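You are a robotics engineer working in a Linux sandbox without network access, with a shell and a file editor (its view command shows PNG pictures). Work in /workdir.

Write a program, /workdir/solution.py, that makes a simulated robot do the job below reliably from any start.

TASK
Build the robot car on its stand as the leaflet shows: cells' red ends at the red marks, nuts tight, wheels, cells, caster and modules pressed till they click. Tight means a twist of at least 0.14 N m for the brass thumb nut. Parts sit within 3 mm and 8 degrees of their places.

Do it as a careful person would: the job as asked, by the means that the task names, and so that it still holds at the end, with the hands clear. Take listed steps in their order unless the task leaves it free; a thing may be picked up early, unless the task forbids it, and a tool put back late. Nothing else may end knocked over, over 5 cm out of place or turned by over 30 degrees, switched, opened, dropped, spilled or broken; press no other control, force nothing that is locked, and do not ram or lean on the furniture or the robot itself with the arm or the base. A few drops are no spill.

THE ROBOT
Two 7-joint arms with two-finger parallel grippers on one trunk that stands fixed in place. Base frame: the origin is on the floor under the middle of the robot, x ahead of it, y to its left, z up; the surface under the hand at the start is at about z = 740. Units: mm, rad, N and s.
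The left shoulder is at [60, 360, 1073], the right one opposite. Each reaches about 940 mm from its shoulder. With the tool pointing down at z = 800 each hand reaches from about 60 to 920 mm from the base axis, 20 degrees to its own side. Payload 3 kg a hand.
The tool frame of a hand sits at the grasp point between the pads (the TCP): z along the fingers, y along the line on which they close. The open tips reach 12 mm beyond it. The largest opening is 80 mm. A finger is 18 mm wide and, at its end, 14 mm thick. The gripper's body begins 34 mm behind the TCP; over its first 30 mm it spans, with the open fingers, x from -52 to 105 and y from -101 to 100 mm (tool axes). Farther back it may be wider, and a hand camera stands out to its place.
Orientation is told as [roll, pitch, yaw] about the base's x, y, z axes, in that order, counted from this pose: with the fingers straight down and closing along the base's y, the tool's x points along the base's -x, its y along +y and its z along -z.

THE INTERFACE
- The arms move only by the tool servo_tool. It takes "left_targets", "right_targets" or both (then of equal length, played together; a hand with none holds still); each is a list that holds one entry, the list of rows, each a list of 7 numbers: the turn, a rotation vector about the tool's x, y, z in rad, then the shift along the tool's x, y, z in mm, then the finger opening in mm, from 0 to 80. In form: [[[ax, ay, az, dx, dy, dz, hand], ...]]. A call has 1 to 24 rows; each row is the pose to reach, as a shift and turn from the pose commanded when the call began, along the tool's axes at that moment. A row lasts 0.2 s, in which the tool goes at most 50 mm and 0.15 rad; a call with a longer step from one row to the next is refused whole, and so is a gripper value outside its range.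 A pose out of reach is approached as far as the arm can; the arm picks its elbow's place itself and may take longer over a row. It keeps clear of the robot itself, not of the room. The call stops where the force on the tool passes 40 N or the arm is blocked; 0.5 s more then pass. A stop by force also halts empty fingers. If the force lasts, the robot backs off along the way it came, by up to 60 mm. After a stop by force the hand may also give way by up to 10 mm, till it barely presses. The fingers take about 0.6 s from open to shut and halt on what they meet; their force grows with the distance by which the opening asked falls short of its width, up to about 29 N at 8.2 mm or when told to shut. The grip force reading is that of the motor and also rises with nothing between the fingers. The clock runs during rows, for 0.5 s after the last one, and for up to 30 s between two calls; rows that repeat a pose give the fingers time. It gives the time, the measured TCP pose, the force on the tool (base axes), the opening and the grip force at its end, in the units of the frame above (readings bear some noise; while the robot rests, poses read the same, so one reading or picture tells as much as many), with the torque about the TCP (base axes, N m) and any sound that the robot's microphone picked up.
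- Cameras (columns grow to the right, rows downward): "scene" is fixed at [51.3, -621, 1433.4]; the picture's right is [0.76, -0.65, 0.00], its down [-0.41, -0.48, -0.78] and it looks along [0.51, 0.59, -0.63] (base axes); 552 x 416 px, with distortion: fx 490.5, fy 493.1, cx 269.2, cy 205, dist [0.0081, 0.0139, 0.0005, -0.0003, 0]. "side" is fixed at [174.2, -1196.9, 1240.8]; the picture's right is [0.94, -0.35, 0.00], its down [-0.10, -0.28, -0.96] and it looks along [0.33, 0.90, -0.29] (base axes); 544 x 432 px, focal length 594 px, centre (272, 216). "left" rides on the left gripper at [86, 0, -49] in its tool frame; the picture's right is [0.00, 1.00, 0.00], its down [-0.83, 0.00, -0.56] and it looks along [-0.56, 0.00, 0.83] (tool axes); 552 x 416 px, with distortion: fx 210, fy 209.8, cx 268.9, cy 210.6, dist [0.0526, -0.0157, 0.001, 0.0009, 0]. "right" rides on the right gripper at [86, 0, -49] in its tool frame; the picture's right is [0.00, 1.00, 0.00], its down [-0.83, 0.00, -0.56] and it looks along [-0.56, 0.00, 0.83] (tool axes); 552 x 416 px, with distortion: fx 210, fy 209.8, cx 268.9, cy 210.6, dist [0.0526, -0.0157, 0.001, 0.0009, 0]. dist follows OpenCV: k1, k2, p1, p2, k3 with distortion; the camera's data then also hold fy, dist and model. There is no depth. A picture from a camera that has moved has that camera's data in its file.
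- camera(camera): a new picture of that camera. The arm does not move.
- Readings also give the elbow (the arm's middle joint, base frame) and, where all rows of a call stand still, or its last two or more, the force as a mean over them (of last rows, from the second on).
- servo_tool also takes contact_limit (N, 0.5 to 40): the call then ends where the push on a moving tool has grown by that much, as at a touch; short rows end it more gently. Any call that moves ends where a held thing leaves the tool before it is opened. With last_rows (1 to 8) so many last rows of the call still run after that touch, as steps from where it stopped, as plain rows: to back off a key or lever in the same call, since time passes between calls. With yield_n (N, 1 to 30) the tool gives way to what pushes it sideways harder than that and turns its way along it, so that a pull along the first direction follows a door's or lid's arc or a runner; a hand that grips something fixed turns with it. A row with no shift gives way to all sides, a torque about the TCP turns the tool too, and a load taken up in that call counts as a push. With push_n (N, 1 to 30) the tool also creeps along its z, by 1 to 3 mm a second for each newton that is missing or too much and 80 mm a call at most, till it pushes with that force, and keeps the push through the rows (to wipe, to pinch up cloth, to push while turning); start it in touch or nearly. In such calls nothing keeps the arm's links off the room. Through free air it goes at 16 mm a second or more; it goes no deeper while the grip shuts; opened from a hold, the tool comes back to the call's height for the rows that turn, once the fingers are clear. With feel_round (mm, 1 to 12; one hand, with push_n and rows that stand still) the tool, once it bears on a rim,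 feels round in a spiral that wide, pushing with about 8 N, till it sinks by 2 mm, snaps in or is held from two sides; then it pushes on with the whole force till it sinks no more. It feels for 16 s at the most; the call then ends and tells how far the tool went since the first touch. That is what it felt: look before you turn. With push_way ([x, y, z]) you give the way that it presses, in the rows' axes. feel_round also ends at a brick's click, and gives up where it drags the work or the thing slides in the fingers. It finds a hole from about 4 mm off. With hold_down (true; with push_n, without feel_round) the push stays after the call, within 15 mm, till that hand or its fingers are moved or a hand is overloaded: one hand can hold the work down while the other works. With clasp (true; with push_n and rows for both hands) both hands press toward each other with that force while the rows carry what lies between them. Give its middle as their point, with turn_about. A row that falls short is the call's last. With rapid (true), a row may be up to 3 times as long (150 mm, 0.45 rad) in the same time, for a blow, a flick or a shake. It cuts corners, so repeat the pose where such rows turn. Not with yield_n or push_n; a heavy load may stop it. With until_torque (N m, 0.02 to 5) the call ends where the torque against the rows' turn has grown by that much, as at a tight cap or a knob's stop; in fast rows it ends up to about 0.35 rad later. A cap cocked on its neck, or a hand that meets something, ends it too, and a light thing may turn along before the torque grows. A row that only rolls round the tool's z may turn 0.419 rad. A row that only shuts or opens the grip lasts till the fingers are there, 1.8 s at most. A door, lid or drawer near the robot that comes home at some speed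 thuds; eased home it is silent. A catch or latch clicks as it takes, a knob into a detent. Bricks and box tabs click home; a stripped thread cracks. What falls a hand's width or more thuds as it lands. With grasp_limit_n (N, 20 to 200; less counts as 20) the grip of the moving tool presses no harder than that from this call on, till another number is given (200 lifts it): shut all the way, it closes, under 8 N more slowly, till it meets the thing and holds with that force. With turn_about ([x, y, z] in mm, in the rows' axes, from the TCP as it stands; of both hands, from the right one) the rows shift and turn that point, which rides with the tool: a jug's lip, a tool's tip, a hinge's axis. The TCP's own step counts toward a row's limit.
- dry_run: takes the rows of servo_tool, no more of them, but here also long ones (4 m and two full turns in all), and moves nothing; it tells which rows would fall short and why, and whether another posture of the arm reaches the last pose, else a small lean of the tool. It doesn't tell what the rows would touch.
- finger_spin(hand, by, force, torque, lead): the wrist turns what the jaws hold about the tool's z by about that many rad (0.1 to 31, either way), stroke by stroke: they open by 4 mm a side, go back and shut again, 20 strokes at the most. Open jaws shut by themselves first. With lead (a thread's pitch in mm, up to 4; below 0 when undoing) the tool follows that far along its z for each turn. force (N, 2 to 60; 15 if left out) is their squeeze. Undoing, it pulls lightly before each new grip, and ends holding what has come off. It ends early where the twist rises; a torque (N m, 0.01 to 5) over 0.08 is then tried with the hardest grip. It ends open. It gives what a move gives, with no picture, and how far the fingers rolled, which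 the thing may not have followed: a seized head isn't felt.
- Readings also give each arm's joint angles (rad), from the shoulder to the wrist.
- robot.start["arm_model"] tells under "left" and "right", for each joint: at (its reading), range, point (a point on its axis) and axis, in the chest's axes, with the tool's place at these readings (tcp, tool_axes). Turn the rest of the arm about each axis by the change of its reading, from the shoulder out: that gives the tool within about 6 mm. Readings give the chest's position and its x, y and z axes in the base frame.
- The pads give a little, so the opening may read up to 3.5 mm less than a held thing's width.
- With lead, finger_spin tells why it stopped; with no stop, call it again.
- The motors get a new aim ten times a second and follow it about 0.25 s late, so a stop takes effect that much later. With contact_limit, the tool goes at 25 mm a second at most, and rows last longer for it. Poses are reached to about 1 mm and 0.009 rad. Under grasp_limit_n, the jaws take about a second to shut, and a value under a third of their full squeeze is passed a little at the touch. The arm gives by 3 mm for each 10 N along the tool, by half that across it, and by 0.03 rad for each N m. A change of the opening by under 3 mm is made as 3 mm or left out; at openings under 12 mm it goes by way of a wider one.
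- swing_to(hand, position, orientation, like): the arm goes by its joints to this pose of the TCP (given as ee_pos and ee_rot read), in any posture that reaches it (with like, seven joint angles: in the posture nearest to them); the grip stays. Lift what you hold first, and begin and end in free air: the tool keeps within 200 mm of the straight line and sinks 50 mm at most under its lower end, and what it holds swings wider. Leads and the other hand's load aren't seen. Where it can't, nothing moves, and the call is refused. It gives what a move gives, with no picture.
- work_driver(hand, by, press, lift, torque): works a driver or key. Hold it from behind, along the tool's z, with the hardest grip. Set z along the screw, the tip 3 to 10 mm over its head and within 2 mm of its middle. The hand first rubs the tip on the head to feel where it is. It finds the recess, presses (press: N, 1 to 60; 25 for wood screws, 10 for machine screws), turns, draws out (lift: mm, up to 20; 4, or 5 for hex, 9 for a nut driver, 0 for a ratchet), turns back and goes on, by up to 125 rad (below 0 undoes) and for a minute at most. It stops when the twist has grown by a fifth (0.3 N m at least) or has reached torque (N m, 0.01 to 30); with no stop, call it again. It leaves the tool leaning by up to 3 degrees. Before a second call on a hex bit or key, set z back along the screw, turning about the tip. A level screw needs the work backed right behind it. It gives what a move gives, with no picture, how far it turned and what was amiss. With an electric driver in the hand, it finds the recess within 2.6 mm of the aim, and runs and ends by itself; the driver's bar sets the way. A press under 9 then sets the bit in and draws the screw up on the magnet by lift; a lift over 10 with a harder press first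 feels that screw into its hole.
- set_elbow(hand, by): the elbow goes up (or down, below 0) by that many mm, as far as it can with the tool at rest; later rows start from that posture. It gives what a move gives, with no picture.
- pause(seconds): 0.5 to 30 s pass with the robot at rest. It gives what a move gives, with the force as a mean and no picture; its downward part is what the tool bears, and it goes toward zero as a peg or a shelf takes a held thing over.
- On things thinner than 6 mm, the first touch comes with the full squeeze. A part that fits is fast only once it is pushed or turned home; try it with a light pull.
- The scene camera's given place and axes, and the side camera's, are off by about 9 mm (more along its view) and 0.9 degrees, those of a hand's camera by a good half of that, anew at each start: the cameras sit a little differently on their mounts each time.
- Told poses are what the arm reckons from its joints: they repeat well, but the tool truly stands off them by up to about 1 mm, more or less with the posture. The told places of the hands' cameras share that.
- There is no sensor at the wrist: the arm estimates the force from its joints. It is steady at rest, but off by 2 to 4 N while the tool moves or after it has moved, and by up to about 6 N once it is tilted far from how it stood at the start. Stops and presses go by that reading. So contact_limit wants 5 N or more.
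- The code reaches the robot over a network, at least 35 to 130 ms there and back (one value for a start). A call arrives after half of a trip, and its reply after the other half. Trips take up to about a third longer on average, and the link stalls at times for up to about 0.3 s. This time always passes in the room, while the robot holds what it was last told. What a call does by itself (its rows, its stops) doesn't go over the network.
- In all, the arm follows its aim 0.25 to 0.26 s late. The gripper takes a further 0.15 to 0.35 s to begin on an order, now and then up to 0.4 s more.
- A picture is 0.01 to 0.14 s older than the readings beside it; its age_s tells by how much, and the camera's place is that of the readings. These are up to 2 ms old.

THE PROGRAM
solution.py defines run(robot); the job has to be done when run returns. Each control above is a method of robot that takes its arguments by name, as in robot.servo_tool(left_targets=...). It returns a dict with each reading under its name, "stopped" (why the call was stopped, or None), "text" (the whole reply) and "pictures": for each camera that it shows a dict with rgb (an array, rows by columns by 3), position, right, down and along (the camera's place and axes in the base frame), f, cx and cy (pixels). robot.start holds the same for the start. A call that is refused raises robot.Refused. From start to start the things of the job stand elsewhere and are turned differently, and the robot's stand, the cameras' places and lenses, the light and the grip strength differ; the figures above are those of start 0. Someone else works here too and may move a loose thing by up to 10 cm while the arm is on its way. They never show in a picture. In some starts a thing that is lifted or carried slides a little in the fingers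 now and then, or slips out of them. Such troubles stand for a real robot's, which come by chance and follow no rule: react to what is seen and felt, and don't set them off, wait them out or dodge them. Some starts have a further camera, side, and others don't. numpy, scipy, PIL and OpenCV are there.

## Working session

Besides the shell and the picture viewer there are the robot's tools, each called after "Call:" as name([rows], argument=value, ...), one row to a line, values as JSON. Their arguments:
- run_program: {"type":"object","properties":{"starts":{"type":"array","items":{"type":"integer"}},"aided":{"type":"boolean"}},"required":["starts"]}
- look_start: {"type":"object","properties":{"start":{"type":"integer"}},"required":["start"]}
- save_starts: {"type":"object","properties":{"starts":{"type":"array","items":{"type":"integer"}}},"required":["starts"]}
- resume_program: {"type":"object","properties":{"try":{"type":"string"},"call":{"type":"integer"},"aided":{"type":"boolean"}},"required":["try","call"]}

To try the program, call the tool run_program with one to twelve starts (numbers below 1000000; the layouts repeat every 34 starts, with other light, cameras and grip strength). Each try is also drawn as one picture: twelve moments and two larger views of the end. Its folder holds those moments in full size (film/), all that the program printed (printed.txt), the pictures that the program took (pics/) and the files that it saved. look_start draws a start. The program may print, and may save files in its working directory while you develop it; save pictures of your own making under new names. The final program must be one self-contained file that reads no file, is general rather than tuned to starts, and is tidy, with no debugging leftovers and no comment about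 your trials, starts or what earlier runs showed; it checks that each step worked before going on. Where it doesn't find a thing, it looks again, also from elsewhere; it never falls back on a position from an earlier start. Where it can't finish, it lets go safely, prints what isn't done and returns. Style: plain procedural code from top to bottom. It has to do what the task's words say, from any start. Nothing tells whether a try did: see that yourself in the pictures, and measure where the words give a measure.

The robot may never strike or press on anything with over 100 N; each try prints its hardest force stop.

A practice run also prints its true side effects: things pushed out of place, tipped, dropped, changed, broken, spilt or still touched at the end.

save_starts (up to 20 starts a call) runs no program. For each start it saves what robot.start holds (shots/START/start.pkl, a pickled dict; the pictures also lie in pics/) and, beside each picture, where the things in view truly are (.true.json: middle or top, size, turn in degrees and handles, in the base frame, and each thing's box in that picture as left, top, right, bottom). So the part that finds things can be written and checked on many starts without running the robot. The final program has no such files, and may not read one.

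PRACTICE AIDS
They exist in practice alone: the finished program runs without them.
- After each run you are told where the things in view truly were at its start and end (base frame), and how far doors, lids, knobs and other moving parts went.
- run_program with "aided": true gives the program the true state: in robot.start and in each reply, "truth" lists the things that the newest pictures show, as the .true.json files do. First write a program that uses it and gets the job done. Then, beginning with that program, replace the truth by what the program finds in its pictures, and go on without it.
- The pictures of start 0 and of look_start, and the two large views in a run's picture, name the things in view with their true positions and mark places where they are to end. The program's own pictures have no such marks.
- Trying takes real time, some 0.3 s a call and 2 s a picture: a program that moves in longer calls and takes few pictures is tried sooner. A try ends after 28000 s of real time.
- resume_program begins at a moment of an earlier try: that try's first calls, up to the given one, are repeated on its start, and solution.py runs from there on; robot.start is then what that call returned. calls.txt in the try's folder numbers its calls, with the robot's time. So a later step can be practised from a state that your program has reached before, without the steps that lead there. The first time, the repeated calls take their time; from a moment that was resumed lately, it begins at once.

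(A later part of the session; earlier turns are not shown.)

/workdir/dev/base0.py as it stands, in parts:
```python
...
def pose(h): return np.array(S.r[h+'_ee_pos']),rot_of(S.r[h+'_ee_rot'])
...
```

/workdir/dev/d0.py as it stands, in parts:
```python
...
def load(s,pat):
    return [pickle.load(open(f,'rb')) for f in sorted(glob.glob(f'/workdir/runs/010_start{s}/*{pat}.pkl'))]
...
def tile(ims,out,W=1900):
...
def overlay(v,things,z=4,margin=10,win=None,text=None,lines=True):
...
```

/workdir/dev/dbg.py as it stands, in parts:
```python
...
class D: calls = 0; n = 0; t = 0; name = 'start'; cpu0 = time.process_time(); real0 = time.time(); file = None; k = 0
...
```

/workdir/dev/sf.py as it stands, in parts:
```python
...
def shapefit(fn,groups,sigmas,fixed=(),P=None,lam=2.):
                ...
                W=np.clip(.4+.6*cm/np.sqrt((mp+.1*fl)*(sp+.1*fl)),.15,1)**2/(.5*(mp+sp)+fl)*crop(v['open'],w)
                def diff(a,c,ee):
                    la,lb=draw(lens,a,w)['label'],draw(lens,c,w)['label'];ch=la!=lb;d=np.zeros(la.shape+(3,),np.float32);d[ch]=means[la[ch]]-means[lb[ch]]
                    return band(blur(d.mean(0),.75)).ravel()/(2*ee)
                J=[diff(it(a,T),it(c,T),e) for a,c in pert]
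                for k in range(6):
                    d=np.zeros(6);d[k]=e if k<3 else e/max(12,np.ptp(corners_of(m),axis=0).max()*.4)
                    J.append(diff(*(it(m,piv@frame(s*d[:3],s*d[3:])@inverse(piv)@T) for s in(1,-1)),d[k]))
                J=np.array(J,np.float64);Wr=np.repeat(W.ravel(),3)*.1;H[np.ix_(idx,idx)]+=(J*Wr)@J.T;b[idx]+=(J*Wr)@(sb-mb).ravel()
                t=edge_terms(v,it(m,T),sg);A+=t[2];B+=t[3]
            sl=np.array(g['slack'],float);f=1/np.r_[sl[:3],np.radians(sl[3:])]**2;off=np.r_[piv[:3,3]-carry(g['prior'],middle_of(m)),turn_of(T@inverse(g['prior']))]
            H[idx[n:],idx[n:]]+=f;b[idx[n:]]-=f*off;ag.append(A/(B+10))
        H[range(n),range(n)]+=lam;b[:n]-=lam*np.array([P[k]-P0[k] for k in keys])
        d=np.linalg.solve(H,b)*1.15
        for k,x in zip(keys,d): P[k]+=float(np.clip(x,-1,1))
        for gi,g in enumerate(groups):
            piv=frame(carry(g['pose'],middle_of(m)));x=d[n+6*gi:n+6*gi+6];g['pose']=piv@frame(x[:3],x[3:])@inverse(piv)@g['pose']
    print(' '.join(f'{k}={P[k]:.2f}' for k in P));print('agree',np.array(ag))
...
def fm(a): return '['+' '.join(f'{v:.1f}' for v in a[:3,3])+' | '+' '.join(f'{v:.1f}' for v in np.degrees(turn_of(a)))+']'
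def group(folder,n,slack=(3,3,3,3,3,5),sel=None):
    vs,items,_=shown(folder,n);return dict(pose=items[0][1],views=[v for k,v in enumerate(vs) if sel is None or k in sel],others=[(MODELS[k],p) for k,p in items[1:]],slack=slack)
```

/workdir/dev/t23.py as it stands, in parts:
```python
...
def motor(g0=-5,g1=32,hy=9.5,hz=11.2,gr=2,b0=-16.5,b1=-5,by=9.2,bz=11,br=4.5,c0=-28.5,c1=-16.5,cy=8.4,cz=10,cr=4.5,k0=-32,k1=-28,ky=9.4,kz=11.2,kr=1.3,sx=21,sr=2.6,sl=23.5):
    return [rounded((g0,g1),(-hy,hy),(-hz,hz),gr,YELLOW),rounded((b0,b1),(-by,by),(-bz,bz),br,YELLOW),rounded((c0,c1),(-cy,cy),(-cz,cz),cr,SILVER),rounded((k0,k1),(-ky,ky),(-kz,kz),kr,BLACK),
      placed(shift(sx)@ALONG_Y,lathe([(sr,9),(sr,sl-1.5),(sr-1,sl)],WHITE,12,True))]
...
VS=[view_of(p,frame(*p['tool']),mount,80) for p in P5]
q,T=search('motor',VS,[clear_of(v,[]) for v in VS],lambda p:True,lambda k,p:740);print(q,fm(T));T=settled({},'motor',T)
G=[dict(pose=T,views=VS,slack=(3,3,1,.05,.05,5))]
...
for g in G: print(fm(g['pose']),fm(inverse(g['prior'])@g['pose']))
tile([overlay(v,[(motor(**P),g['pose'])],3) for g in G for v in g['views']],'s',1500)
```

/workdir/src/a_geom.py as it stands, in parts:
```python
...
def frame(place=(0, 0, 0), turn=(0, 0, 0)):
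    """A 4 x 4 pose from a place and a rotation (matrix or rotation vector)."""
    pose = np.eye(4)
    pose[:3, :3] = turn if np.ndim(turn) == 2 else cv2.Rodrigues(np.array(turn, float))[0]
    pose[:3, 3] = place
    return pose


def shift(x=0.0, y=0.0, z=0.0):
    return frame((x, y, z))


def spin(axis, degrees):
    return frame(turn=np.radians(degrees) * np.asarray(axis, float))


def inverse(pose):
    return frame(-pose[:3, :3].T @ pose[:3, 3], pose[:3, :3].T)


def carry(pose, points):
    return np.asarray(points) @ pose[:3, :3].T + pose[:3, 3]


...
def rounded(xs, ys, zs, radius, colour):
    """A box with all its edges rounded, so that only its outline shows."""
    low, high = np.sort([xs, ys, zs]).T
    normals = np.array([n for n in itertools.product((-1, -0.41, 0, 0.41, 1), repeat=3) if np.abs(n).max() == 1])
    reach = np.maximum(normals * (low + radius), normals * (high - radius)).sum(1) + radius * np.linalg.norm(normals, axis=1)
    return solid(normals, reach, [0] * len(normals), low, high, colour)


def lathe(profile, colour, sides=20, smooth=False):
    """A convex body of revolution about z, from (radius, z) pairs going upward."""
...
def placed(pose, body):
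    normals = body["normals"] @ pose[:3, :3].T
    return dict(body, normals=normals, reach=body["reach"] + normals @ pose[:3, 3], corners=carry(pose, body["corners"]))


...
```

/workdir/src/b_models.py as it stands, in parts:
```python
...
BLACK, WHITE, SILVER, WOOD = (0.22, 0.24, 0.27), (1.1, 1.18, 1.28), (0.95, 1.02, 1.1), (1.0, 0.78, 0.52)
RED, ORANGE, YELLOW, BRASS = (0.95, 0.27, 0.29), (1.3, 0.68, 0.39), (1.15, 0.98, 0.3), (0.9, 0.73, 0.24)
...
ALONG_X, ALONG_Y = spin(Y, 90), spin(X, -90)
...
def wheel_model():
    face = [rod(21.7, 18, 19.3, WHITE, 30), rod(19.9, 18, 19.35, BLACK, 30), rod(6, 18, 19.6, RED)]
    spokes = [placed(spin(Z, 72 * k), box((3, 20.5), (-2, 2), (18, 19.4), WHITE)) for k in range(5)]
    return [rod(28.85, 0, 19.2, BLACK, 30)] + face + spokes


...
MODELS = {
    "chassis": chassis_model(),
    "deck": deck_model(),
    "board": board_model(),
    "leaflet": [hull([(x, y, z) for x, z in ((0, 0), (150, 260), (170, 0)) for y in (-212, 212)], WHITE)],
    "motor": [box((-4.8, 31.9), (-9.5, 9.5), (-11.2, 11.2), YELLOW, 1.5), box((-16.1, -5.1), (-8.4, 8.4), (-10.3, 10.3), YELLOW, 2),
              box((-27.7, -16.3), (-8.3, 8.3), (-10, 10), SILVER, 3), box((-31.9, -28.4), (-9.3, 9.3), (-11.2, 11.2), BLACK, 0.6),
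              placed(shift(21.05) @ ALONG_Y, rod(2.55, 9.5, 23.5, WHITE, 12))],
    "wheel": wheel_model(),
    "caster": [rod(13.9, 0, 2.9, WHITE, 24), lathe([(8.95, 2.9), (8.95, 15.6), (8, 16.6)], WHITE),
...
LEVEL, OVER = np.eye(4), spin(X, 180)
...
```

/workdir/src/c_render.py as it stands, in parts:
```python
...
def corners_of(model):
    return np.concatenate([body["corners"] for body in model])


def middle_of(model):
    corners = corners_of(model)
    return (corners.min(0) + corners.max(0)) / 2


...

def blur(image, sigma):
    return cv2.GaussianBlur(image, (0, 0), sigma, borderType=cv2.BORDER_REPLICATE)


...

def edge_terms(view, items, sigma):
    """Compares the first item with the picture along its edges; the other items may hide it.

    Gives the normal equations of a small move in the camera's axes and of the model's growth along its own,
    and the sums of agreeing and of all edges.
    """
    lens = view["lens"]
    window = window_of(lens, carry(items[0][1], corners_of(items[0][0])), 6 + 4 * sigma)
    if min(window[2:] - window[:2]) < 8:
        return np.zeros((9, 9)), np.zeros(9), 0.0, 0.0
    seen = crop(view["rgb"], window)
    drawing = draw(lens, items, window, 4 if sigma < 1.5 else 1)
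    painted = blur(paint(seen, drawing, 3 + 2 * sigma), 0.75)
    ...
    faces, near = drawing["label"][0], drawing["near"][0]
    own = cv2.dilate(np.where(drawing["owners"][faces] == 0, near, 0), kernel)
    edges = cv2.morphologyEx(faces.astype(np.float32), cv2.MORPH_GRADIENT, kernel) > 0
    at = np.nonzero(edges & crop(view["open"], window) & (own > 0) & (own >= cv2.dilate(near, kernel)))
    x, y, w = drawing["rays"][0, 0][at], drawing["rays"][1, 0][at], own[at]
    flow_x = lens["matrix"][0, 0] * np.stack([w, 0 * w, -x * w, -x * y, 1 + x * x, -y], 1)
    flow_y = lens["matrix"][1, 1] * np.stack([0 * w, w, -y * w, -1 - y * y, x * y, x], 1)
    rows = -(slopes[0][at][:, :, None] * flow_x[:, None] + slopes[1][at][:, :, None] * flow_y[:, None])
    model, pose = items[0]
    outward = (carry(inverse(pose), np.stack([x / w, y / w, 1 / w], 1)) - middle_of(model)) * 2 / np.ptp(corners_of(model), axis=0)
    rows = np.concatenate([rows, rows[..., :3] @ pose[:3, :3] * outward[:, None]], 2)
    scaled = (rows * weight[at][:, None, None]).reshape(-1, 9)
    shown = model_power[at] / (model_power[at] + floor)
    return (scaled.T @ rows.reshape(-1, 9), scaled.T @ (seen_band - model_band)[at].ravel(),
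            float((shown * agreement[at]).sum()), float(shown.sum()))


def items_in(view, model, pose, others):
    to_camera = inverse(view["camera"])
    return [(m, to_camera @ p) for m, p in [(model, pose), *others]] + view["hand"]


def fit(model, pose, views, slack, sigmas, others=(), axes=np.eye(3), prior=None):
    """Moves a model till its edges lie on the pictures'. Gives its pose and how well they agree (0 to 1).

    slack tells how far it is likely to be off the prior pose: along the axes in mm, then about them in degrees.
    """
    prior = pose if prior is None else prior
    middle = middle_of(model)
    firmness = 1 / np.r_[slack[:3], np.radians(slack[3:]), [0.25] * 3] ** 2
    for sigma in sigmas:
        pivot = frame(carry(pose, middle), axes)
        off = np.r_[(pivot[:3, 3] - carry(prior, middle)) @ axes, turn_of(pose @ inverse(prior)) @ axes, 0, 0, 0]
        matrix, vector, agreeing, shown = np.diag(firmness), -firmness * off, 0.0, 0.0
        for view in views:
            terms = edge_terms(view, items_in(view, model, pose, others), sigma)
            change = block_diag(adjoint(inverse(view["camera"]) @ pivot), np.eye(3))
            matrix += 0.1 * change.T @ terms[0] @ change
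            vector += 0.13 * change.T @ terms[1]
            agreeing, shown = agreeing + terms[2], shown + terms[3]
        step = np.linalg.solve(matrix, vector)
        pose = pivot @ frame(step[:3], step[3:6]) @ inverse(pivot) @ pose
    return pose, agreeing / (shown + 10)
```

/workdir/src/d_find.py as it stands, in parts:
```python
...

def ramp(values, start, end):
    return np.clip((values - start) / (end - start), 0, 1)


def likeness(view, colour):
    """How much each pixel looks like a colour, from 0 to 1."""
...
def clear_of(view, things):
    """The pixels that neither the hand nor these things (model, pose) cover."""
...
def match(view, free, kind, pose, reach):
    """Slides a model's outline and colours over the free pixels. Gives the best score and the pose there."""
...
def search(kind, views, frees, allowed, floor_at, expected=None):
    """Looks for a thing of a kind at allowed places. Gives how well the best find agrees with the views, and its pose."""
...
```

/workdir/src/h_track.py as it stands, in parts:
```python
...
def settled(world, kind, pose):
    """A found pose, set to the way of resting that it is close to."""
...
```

View /workdir/v/s.png

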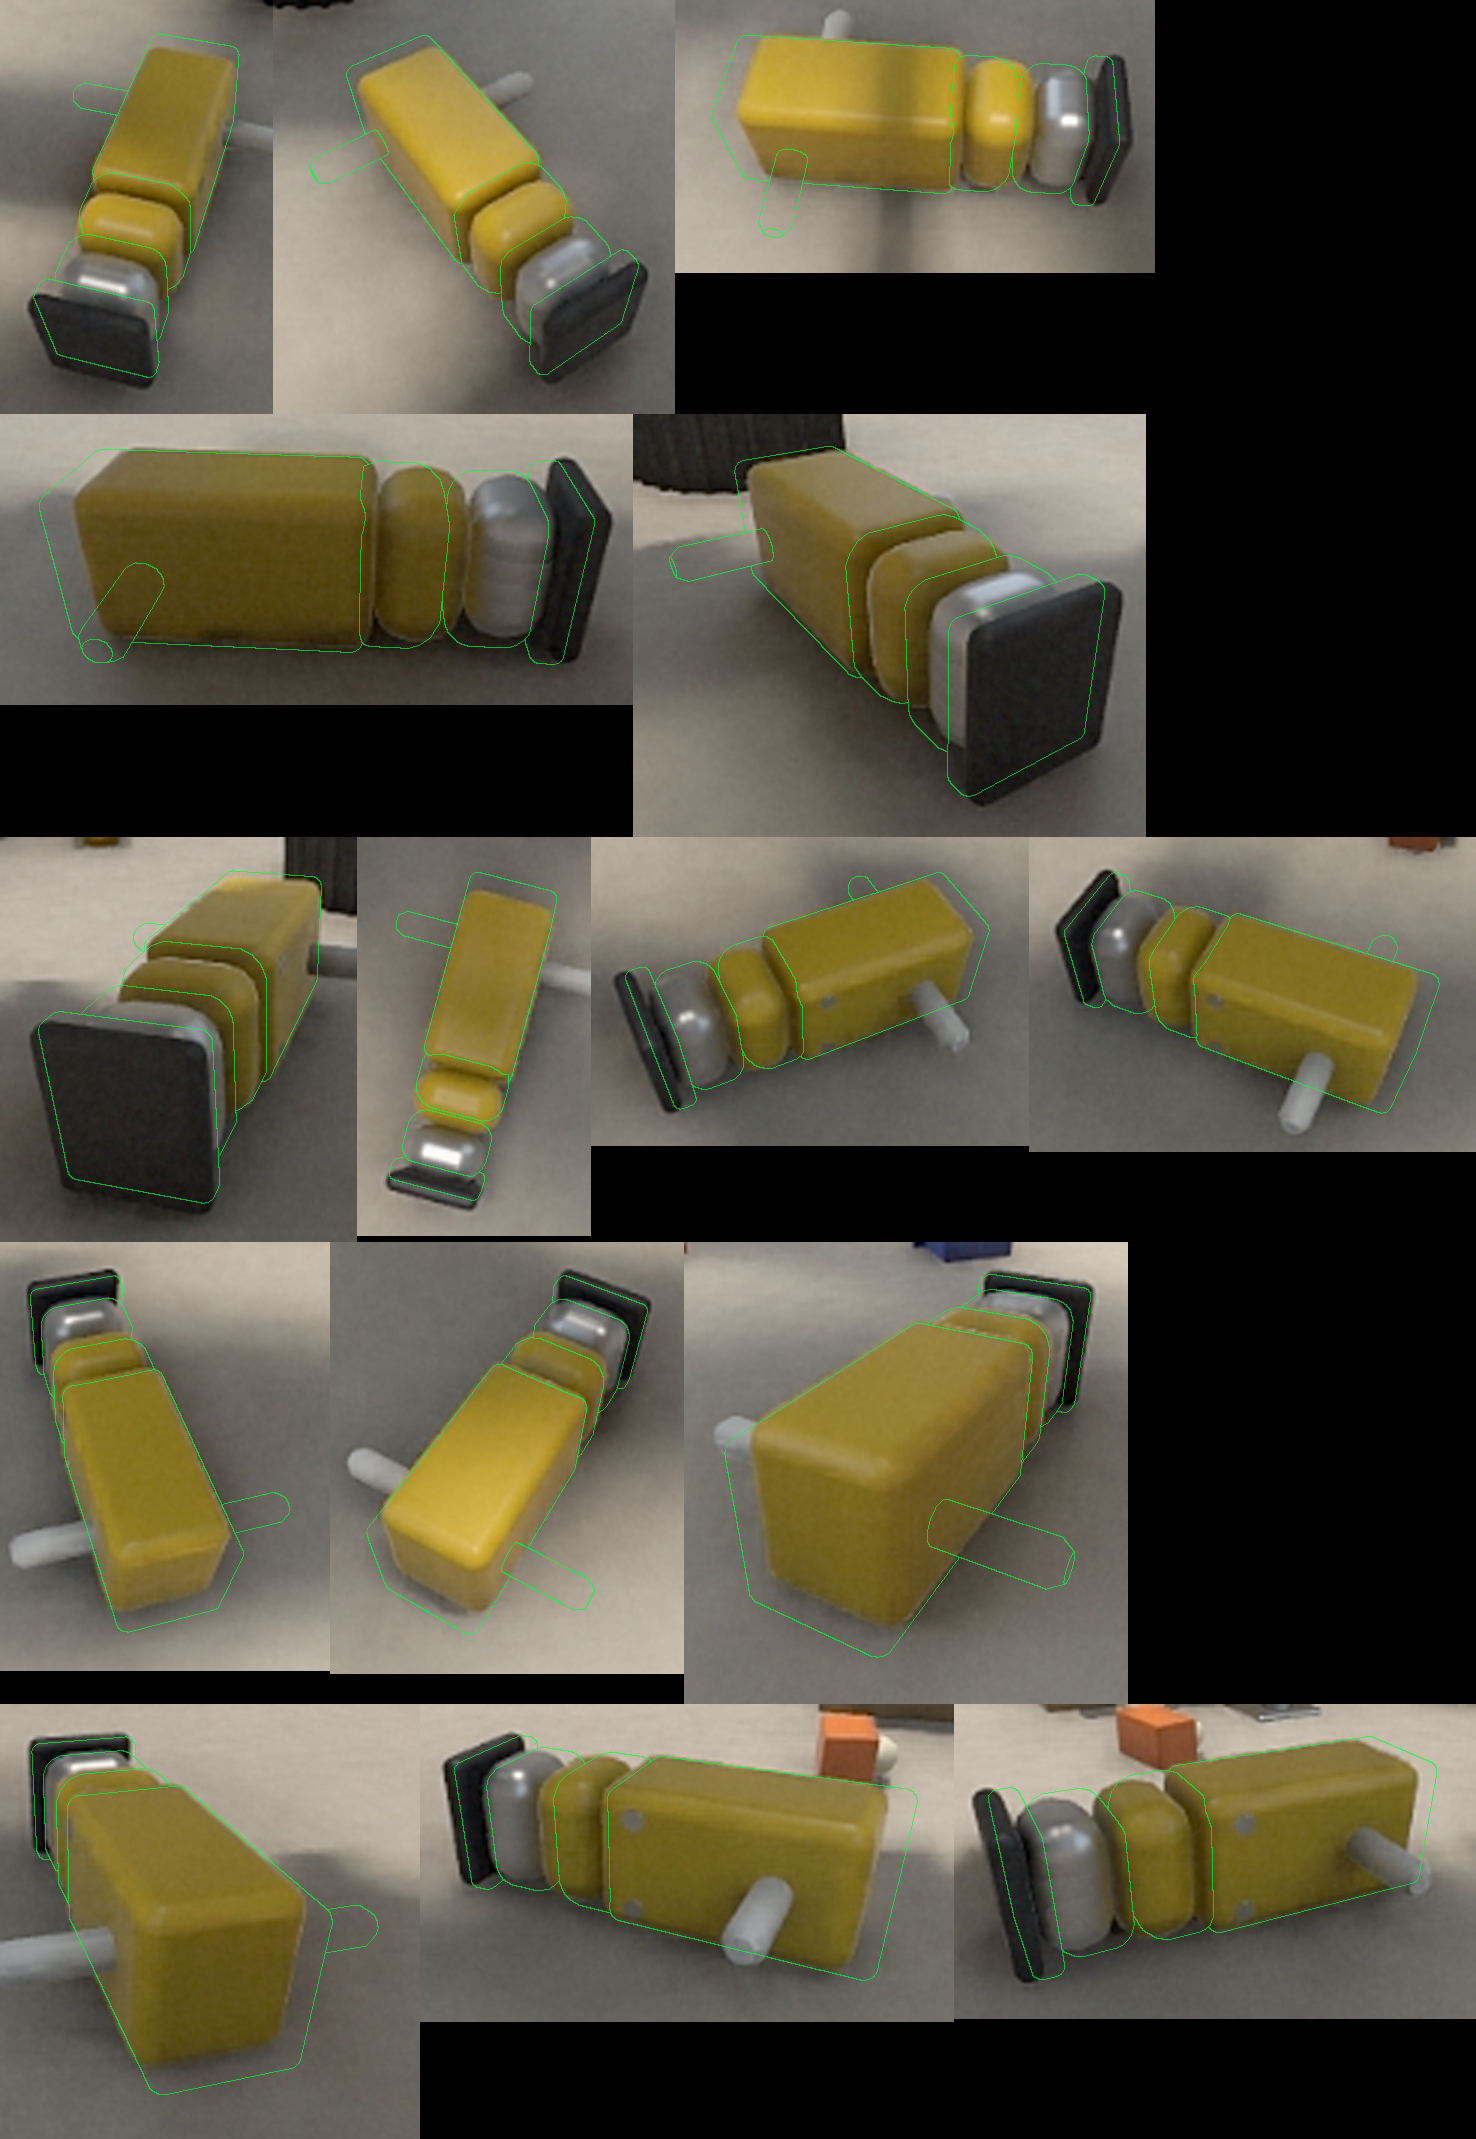

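```bash
cd /workdir/dev; export OMP_NUM_THREADS=1 OPENBLAS_NUM_THREADS=1
python - <<'E'
s=open('t23.py').read()
s=s.replace("q,T=search('motor',VS,[clear_of(v,[]) for v in VS],lambda p:True,lambda k,p:740);print(q,fm(T));T=settled({},'motor',T)","T=shift(552.5,-245.4,751.1)@spin(Z,-2.6)@OVER;T=fit(motor(),T,VS,(3,3,1,.05,.05,5),(2.5,2,1.5,1))[0];print(fm(T))")
s=s.replace("for v in g['views']],'s',1500)","for v in g['views'][2::3]],'s',1500)").replace(",3) for g",",2) for g")
open('t23.py','w').write(s)
E
time python t23.py
```

```text
103 79.9
[-0.4 -6.3 -1.6 | 0.0 0.1 0.0] 0.8047163148865246
[553.1 -245.4 750.4 | 179.8 -4.1 0.2]
g0=-4.67 g1=31.28 hy=9.32 hz=11.47 gr=2.54 b0=-16.47 b1=-3.50 by=8.85 bz=10.91 br=4.42 c0=-26.67 c1=-17.08 cy=7.96 cz=10.35 cr=3.70 k0=-32.00 k1=-28.00 ky=9.29 kz=11.46 kr=1.77 sx=20.64 sr=2.54 sl=23.49
agree [0.62]
[553.4 -245.7 750.2 | 179.8 -4.2 0.0] [0.2 0.3 0.1 | 0.0 -0.1 0.1]
real	0m33.368s
user	0m33.039s
sys	0m0.220s
```

View /workdir/v/s.png

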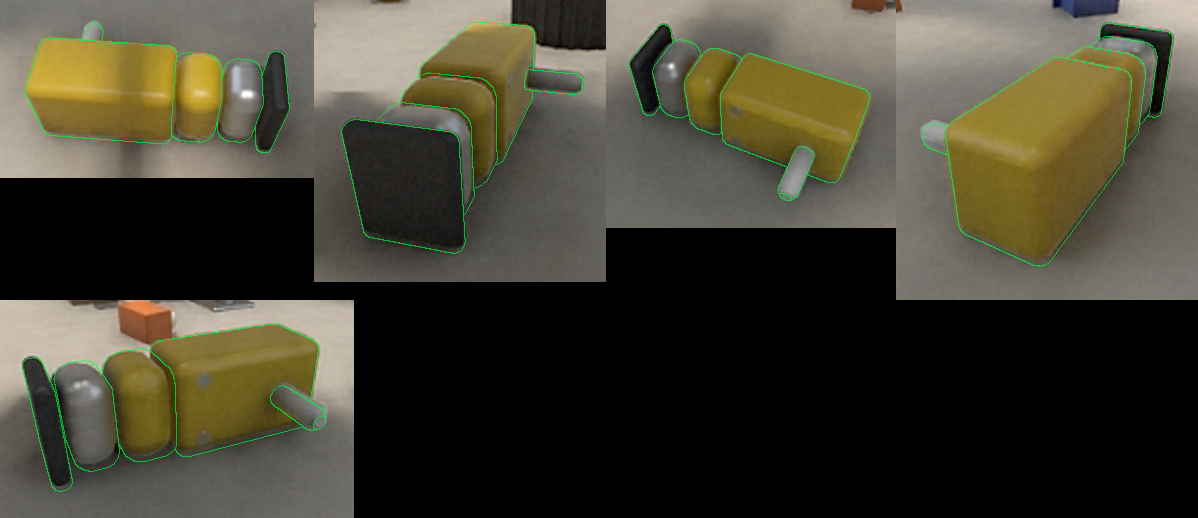

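```bash
cd /workdir; export OMP_NUM_THREADS=1 OPENBLAS_NUM_THREADS=1
python - <<'E'
s=open('src/c_render.py').read()
s=s.replace('''    model, pose = items[0]
    outward = (carry(inverse(pose), np.stack([x / w, y / w, 1 / w], 1)) - middle_of(model)) * 2 / np.ptp(corners_of(model), axis=0)
    rows = np.concatenate([rows, rows[..., :3] @ pose[:3, :3] * outward[:, None]], 2)
    scaled = (rows * weight[at][:, None, None]).reshape(-1, 9)
    shown = model_power[at] / (model_power[at] + floor)
''','''    model, pose = items[0]
    points = np.stack([x / w, y / w, 1 / w], 1)
    outward = (carry(inverse(pose), points) - middle_of(model)) * 2 / np.ptp(corners_of(model), axis=0)
    rows = np.concatenate([rows, rows[..., :3] @ pose[:3, :3] * outward[:, None]], 2)
    lit = 0.1 + 0.9 * ramp(carry(view["camera"], points)[:, 2] - ground, 1, 3)
    scaled = (rows * (weight[at] * lit)[:, None, None]).reshape(-1, 9)
    shown = lit * model_power[at] / (model_power[at] + floor)
''')
s=s.replace('def edge_terms(view, items, sigma):','def edge_terms(view, items, sigma, ground):')
s=s.replace('''    Gives the normal equations of a small move''','''    Edges near the ground count little, for they run in shadow.
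    Gives the normal equations of a small move''')
s=s.replace('def fit(model, pose, views, slack, sigmas, others=(), axes=np.eye(3), prior=None):','def fit(model, pose, views, slack, sigmas, others=(), axes=np.eye(3), prior=None, ground=-np.inf):')
s=s.replace('items_in(view, model, pose, others), sigma)','items_in(view, model, pose, others), sigma, ground)')
s=s.replace('''def blur(image, sigma):''','''def ramp(values, start, end):
    return np.clip((values - start) / (end - start), 0, 1)


def blur(image, sigma):''')
open('src/c_render.py','w').write(s)
s=open('src/d_find.py').read()
s=s.replace('''def ramp(values, start, end):
    return np.clip((values - start) / (end - start), 0, 1)


''','')
open('src/d_find.py','w').write(s)
s=open('src/b_models.py').read()
a=s.index('    "motor": [box');b=s.index('    "wheel": wheel_model()')
s=s[:a]+'''    "motor": [rounded((-4.3, 31.7), (-9.35, 9.35), (-11, 11), 2.3, YELLOW), rounded((-16.1, -3.5), (-8.9, 8.9), (-10.5, 10.5), 4.4, YELLOW),
              rounded((-26.8, -16.6), (-8, 8), (-10, 10), 3.7, SILVER), rounded((-31.7, -27.7), (-9.3, 9.3), (-11, 11), 1.6, BLACK),
              placed(shift(21) @ ALONG_Y, lathe([(2.55, 9), (2.55, 22), (1.55, 23.5)], WHITE, 12, True))],
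'''+s[b:]
open('src/b_models.py','w').write(s)
s=open('dev/sf.py').read()
s=s.replace("t=edge_terms(v,it(m,T),sg)","t=edge_terms(v,it(m,T),sg,g.get('ground',-np.inf))")
s=s.replace("                def diff(","""                if 'ground' in g:
                    nr=cv2.dilate(D['near'][0],np.ones((5,5),np.uint8));zz=v['camera'][2,3]+np.tensordot(v['camera'][2,:3],D['rays'][:,0],1)/np.maximum(nr,1e-4);W=W*(.1+.9*ramp(zz-g['ground'],1,3))
                def diff(""")
open('dev/sf.py','w').write(s)
E
cat > dev/t24.py <<'E'
from sf import *
for n in (16,21):
    g=group('011_start6',n);T0=settled({},'motor',g['pose'])
    for gr in (-np.inf,740):
        T,a=fit(MODELS['motor'],T0,g['views'],(2,2,2,2,2,3),(2,1.5,1.2,1,1,1),g['others'],ground=gr);print(n,gr,fm(T),round(a,2),[round(fit(MODELS['motor'],T,[v],(.01,)*6,(1,),ground=gr)[1],2) for v in g['views']])
    T2,a2=fit(MODELS['motor'],T@OVER,g['views'],(2,2,2,2,2,3),(1.2,1),g['others'],ground=gr);print(' flipped',round(a2,2))
for n in (18,23):
    vs,items,_=shown('011_start6',n)
    T,a=fit(MODELS['motor'],items[0][1],vs,(3,1,3,2,3,2),(2,1.5,1.2,1,1,1));print(n,fm(items[0][1]),fm(T),round(a,2))
E
cd dev; python t24.py
```

```text
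16 -inf [440.3 318.6 749.8 | -0.4 -0.1 -20.3] 0.69 [0.62, 0.72, 0.71]
16 740 [440.2 318.7 750.5 | 0.4 -0.2 -20.3] 0.69 [0.62, 0.72, 0.7]
 flipped 0.68
21 -inf [614.0 -162.7 749.4 | 171.9 50.6 2.0] 0.69 [0.67, 0.7, 0.68]
21 740 [613.9 -162.7 749.9 | 171.7 50.6 0.7] 0.69 [0.67, 0.72, 0.66]
 flipped 0.67
18 [3.6 -0.4 16.2 | 0.1 -179.6 0.8] [2.4 -0.2 16.4 | -0.3 -178.8 0.4] 0.63
23 [1.1 -0.2 18.3 | 2.0 1.1 179.8] [2.4 -0.1 17.1 | 3.1 1.4 179.7] 0.64
```

```bash
cd /workdir/dev; export OMP_NUM_THREADS=1 OPENBLAS_NUM_THREADS=1
cat > t24.py <<'E'
from sf import *
for n,m,off in ((16,18,(0,.8,.7)),(21,23,(.6,-.2,-.7))):
    g=group('011_start6',n);old=g['pose'];T0=settled({},'motor',old)
    vs,items,_=shown('011_start6',m);H=items[0][1]
    R=np.round(H[:3,:3]);nom=frame((4*np.sign(H[0,3]),0,16.8),R);tool=old@inverse(nom)@shift(*off)
    T,a=fit(MODELS['motor'],T0,g['views'],(2,2,2,.3,.3,3),(2,1.5,1.2,1,1,1),g['others'],ground=740);print('expected in hand',fm(inverse(tool)@T))
    for k in range(3):
        T,a=fit(MODELS['motor'],H,vs[k:k+1],(3,1,3,2,3,2),(2,1.5,1.2,1,1,1));print(fm(T),round(a,2))
    v=g['views'][2]
    for P in (T0,T0@OVER):
        P=fit(MODELS['motor'],P,g['views'],(2,2,2,.3,.3,3),(2,1.5,1.2,1),g['others'],ground=740)[0]
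        print('agreeing',[round(edge_terms(v,items_in(v,MODELS['motor'],P,[]),1,740)[2]) for v in g['views']],[round(match(v,clear_of(v,[]),'motor',P,1)[0],2) for v in g['views']])
tile([overlay(v,[(MODELS['motor'],T)],4) for v in vs[2:]],'s',1500)
E
python t24.py
```

```text
expected in hand [4.0 -0.8 15.1 | -0.2 -179.4 0.2]
[2.4 -0.2 16.4 | 0.0 -178.9 -0.2] 0.64
[2.7 -0.2 16.0 | -0.7 -178.4 0.6] 0.73
[2.1 -0.3 16.6 | 0.1 -179.5 1.0] 0.54
agreeing [802, 1419, 961] [1.18, 1.19, 1.16]
agreeing [781, 1232, 938] [1.08, 1.08, 1.11]
expected in hand [3.3 0.1 16.9 | -0.7 -0.0 -179.8]
[2.5 0.1 17.3 | 4.9 2.2 179.3] 0.72
[2.5 -0.3 17.0 | 3.2 0.6 179.9] 0.65
[2.1 -0.0 17.3 | 2.7 0.5 179.6] 0.6
agreeing [824, 1429, 879] [1.19, 1.23, 1.21]
agreeing [698, 1209, 821] [1.11, 1.12, 1.15]
```

View /workdir/v/s.png

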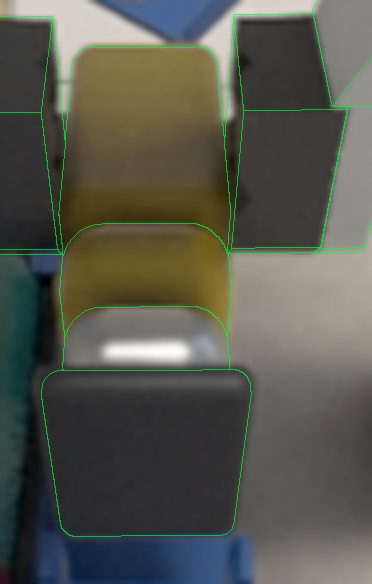

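```bash
cd /workdir; grep -n "heard" runs/011_start6/texts.txt | head -2 | cut -c1-1200; sed -n '92p' runs/011_start6/texts.txt | cut -c1-1300; python -c "
import pickle;d=pickle.load(open('shots/6/start.pkl','rb'));print(list(d.keys()))"; cat runs/011_start6/printed.txt | tail -5 | cut -c1-300
```

```text
57:57 servo_tool real=3.0 pics=[] {'push_n': 16, 'push_way': [-0.009999833334166666, 0.011999112021473354, 0.9998780048805882]} "t: 97.7\nleft_ee_pos: [589.9, -20.5, 783.4]\nleft_ee_rot: [-0.01, 0.01, -0.871]\nleft_force: [-5.6, 2.9, 16.9]\nleft_mean force: [-5.05, 3.02, 15.13]\nleft_moment: [0.02, -0.1, 0.1]\nleft_finger_gap: 16.8\nleft_gripper_force: 35.0\nleft_joint angles: [0.581, 0.737, 0.044, 1.772, -0.037, 0.648, -0.229]\nleft_elbow: [287.0, 207.0, 1252.0]\nright_ee_pos: [329.5, -330.1, 1080.3]\nright_ee_rot: [-0.005, 0.002, 0.003]\nright_force: [-1.4, -1.5, -0.8]\nright_mean force: [-1.36, -1.53, -0.82]\nright_moment: [0.03, -0.37, -0.11]\nright_finger_gap: 80.1\nright_gripper_force: 0.0\nright_joint angles: [0.08, -0.942, 0.028, 2.822, 0.019, 1.264, 0.087]\nright_elbow: [-146.8, -373.9, 1326.0]\nleft joints allow a turn about the tool's z of: [3.84, -2.793]\nchest position: [-0.6, 0.0, 1073.1]\nchest axes: [[1.0, 0.0, 0.0005], [0.0, 1.0, -0.0001], [-0.0005, 0.0001, 1.0]]\nheard: snap"
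99:99 servo_tool real=2.2 pics=[] {'push_n': 4, 'push_way': [0.0019999986666669333, 8.470329472543003e-22, 0.9999980000006666]} "t: 158.0\nleft_ee_pos: [682.2, -7.7, 798.2]\nleft_ee_rot: [-0.001, -0.005, 0.002]\nleft_force: [0.2, -0.6, 2.6]\nleft_mean force: [-0.3, -0.85, 1.94]\nleft_moment: [0.2, 0.0, -0.1]\nleft_finger_gap: 0.0\nleft_gripper_force: 26.8\nleft_joint angles: [0.494, 0.892, 0.051, 1.435, -0.058, 0.812, 0.567]\nleft_elbow: [319.8, 215.1, 1207.9]\nright_ee_pos: [329.7, -330.3, 1080.3]\nright_ee_rot: [-0.005, 0.002, 0.003]\nright_force: [-0.8, -0.8, -1.9]\nright_mean force: [-0.78, -0.84, -1.94]\nright_moment: [0.09, -0.1, -0.12]\nright_finger_gap: 80.1\nright_gripper_force: 0.1\nright_joint angles: [0.08, -0.942, 0.028, 2.822, 0.019, 1.264, 0.087]\nright_elbow: [-147.0, -374.1, 1325.9]\nleft joints allow a turn about the tool's z of: [4.538, -1.92]\nchest position: [-0.1, -0.0, 1073.1]\nchest axes: [[1.0, 0.0, 0.0001], [0.0, 1.0, 0.0], [-0.0001, 0.0, 1.0]]\nheard: snap"
92 servo_tool real=2.2 pics=[] {'contact_limit': 6} "t: 146.6\nleft_ee_pos: [681.6, -6.9, 795.2]\nleft_ee_rot: [-0.028, 0.002, 0.012]\nleft_force: [-1.2, -0.8, -1.8]\nleft_moment: [0.06, -0.16, -0.04]\nleft_finger_gap: 16.8\nleft_gripper_force: 34.8\nleft_joint angles: [0.476, 0.89, 0.066, 1.449, -0.037, 0.792, 0.557]\nleft_elbow: [321.8, 218.8, 1208.0]\nright_ee_pos: [329.9, -330.3, 1080.2]\nright_ee_rot: [-0.005, 0.002, 0.003]\nright_force: [-1.0, -0.6, -1.7]\nright_moment: [0.03, -0.11, -0.07]\nright_finger_gap: 80.1\nright_gripper_force: 0.1\nright_joint angles: [0.08, -0.942, 0.028, 2.822, 0.019, 1.264, 0.087]\nright_elbow: [-147.0, -374.1, 1325.9]\nleft joints allow a turn about the tool's z of: [4.538, -1.92]\nchest position: [-0.0, -0.0, 1073.1]\nchest axes: [[1.0, 0.0, 0.0], [0.0, 1.0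, 0.0], [0.0, 0.0, 1.0]]\nstopped in row 6 (left hand): the force on the tool changed by as much as was asked; the commanded pose now lies on the row's line, as far along as the tool got"
['stopped', 'text', 't', 'left_ee_pos', 'left_ee_rot', 'left_force', 'left_moment', 'left_finger_gap', 'left_gripper_force', 'left_joint angles', 'left_elbow', 'right_ee_pos', 'right_ee_rot', 'right_force', 'right_moment', 'right_finger_gap', 'right_gripper_force', 'right_joint angles', 'right_elbow', 'chest position', 'chest axes', 'pictures', 'arm_model']
```

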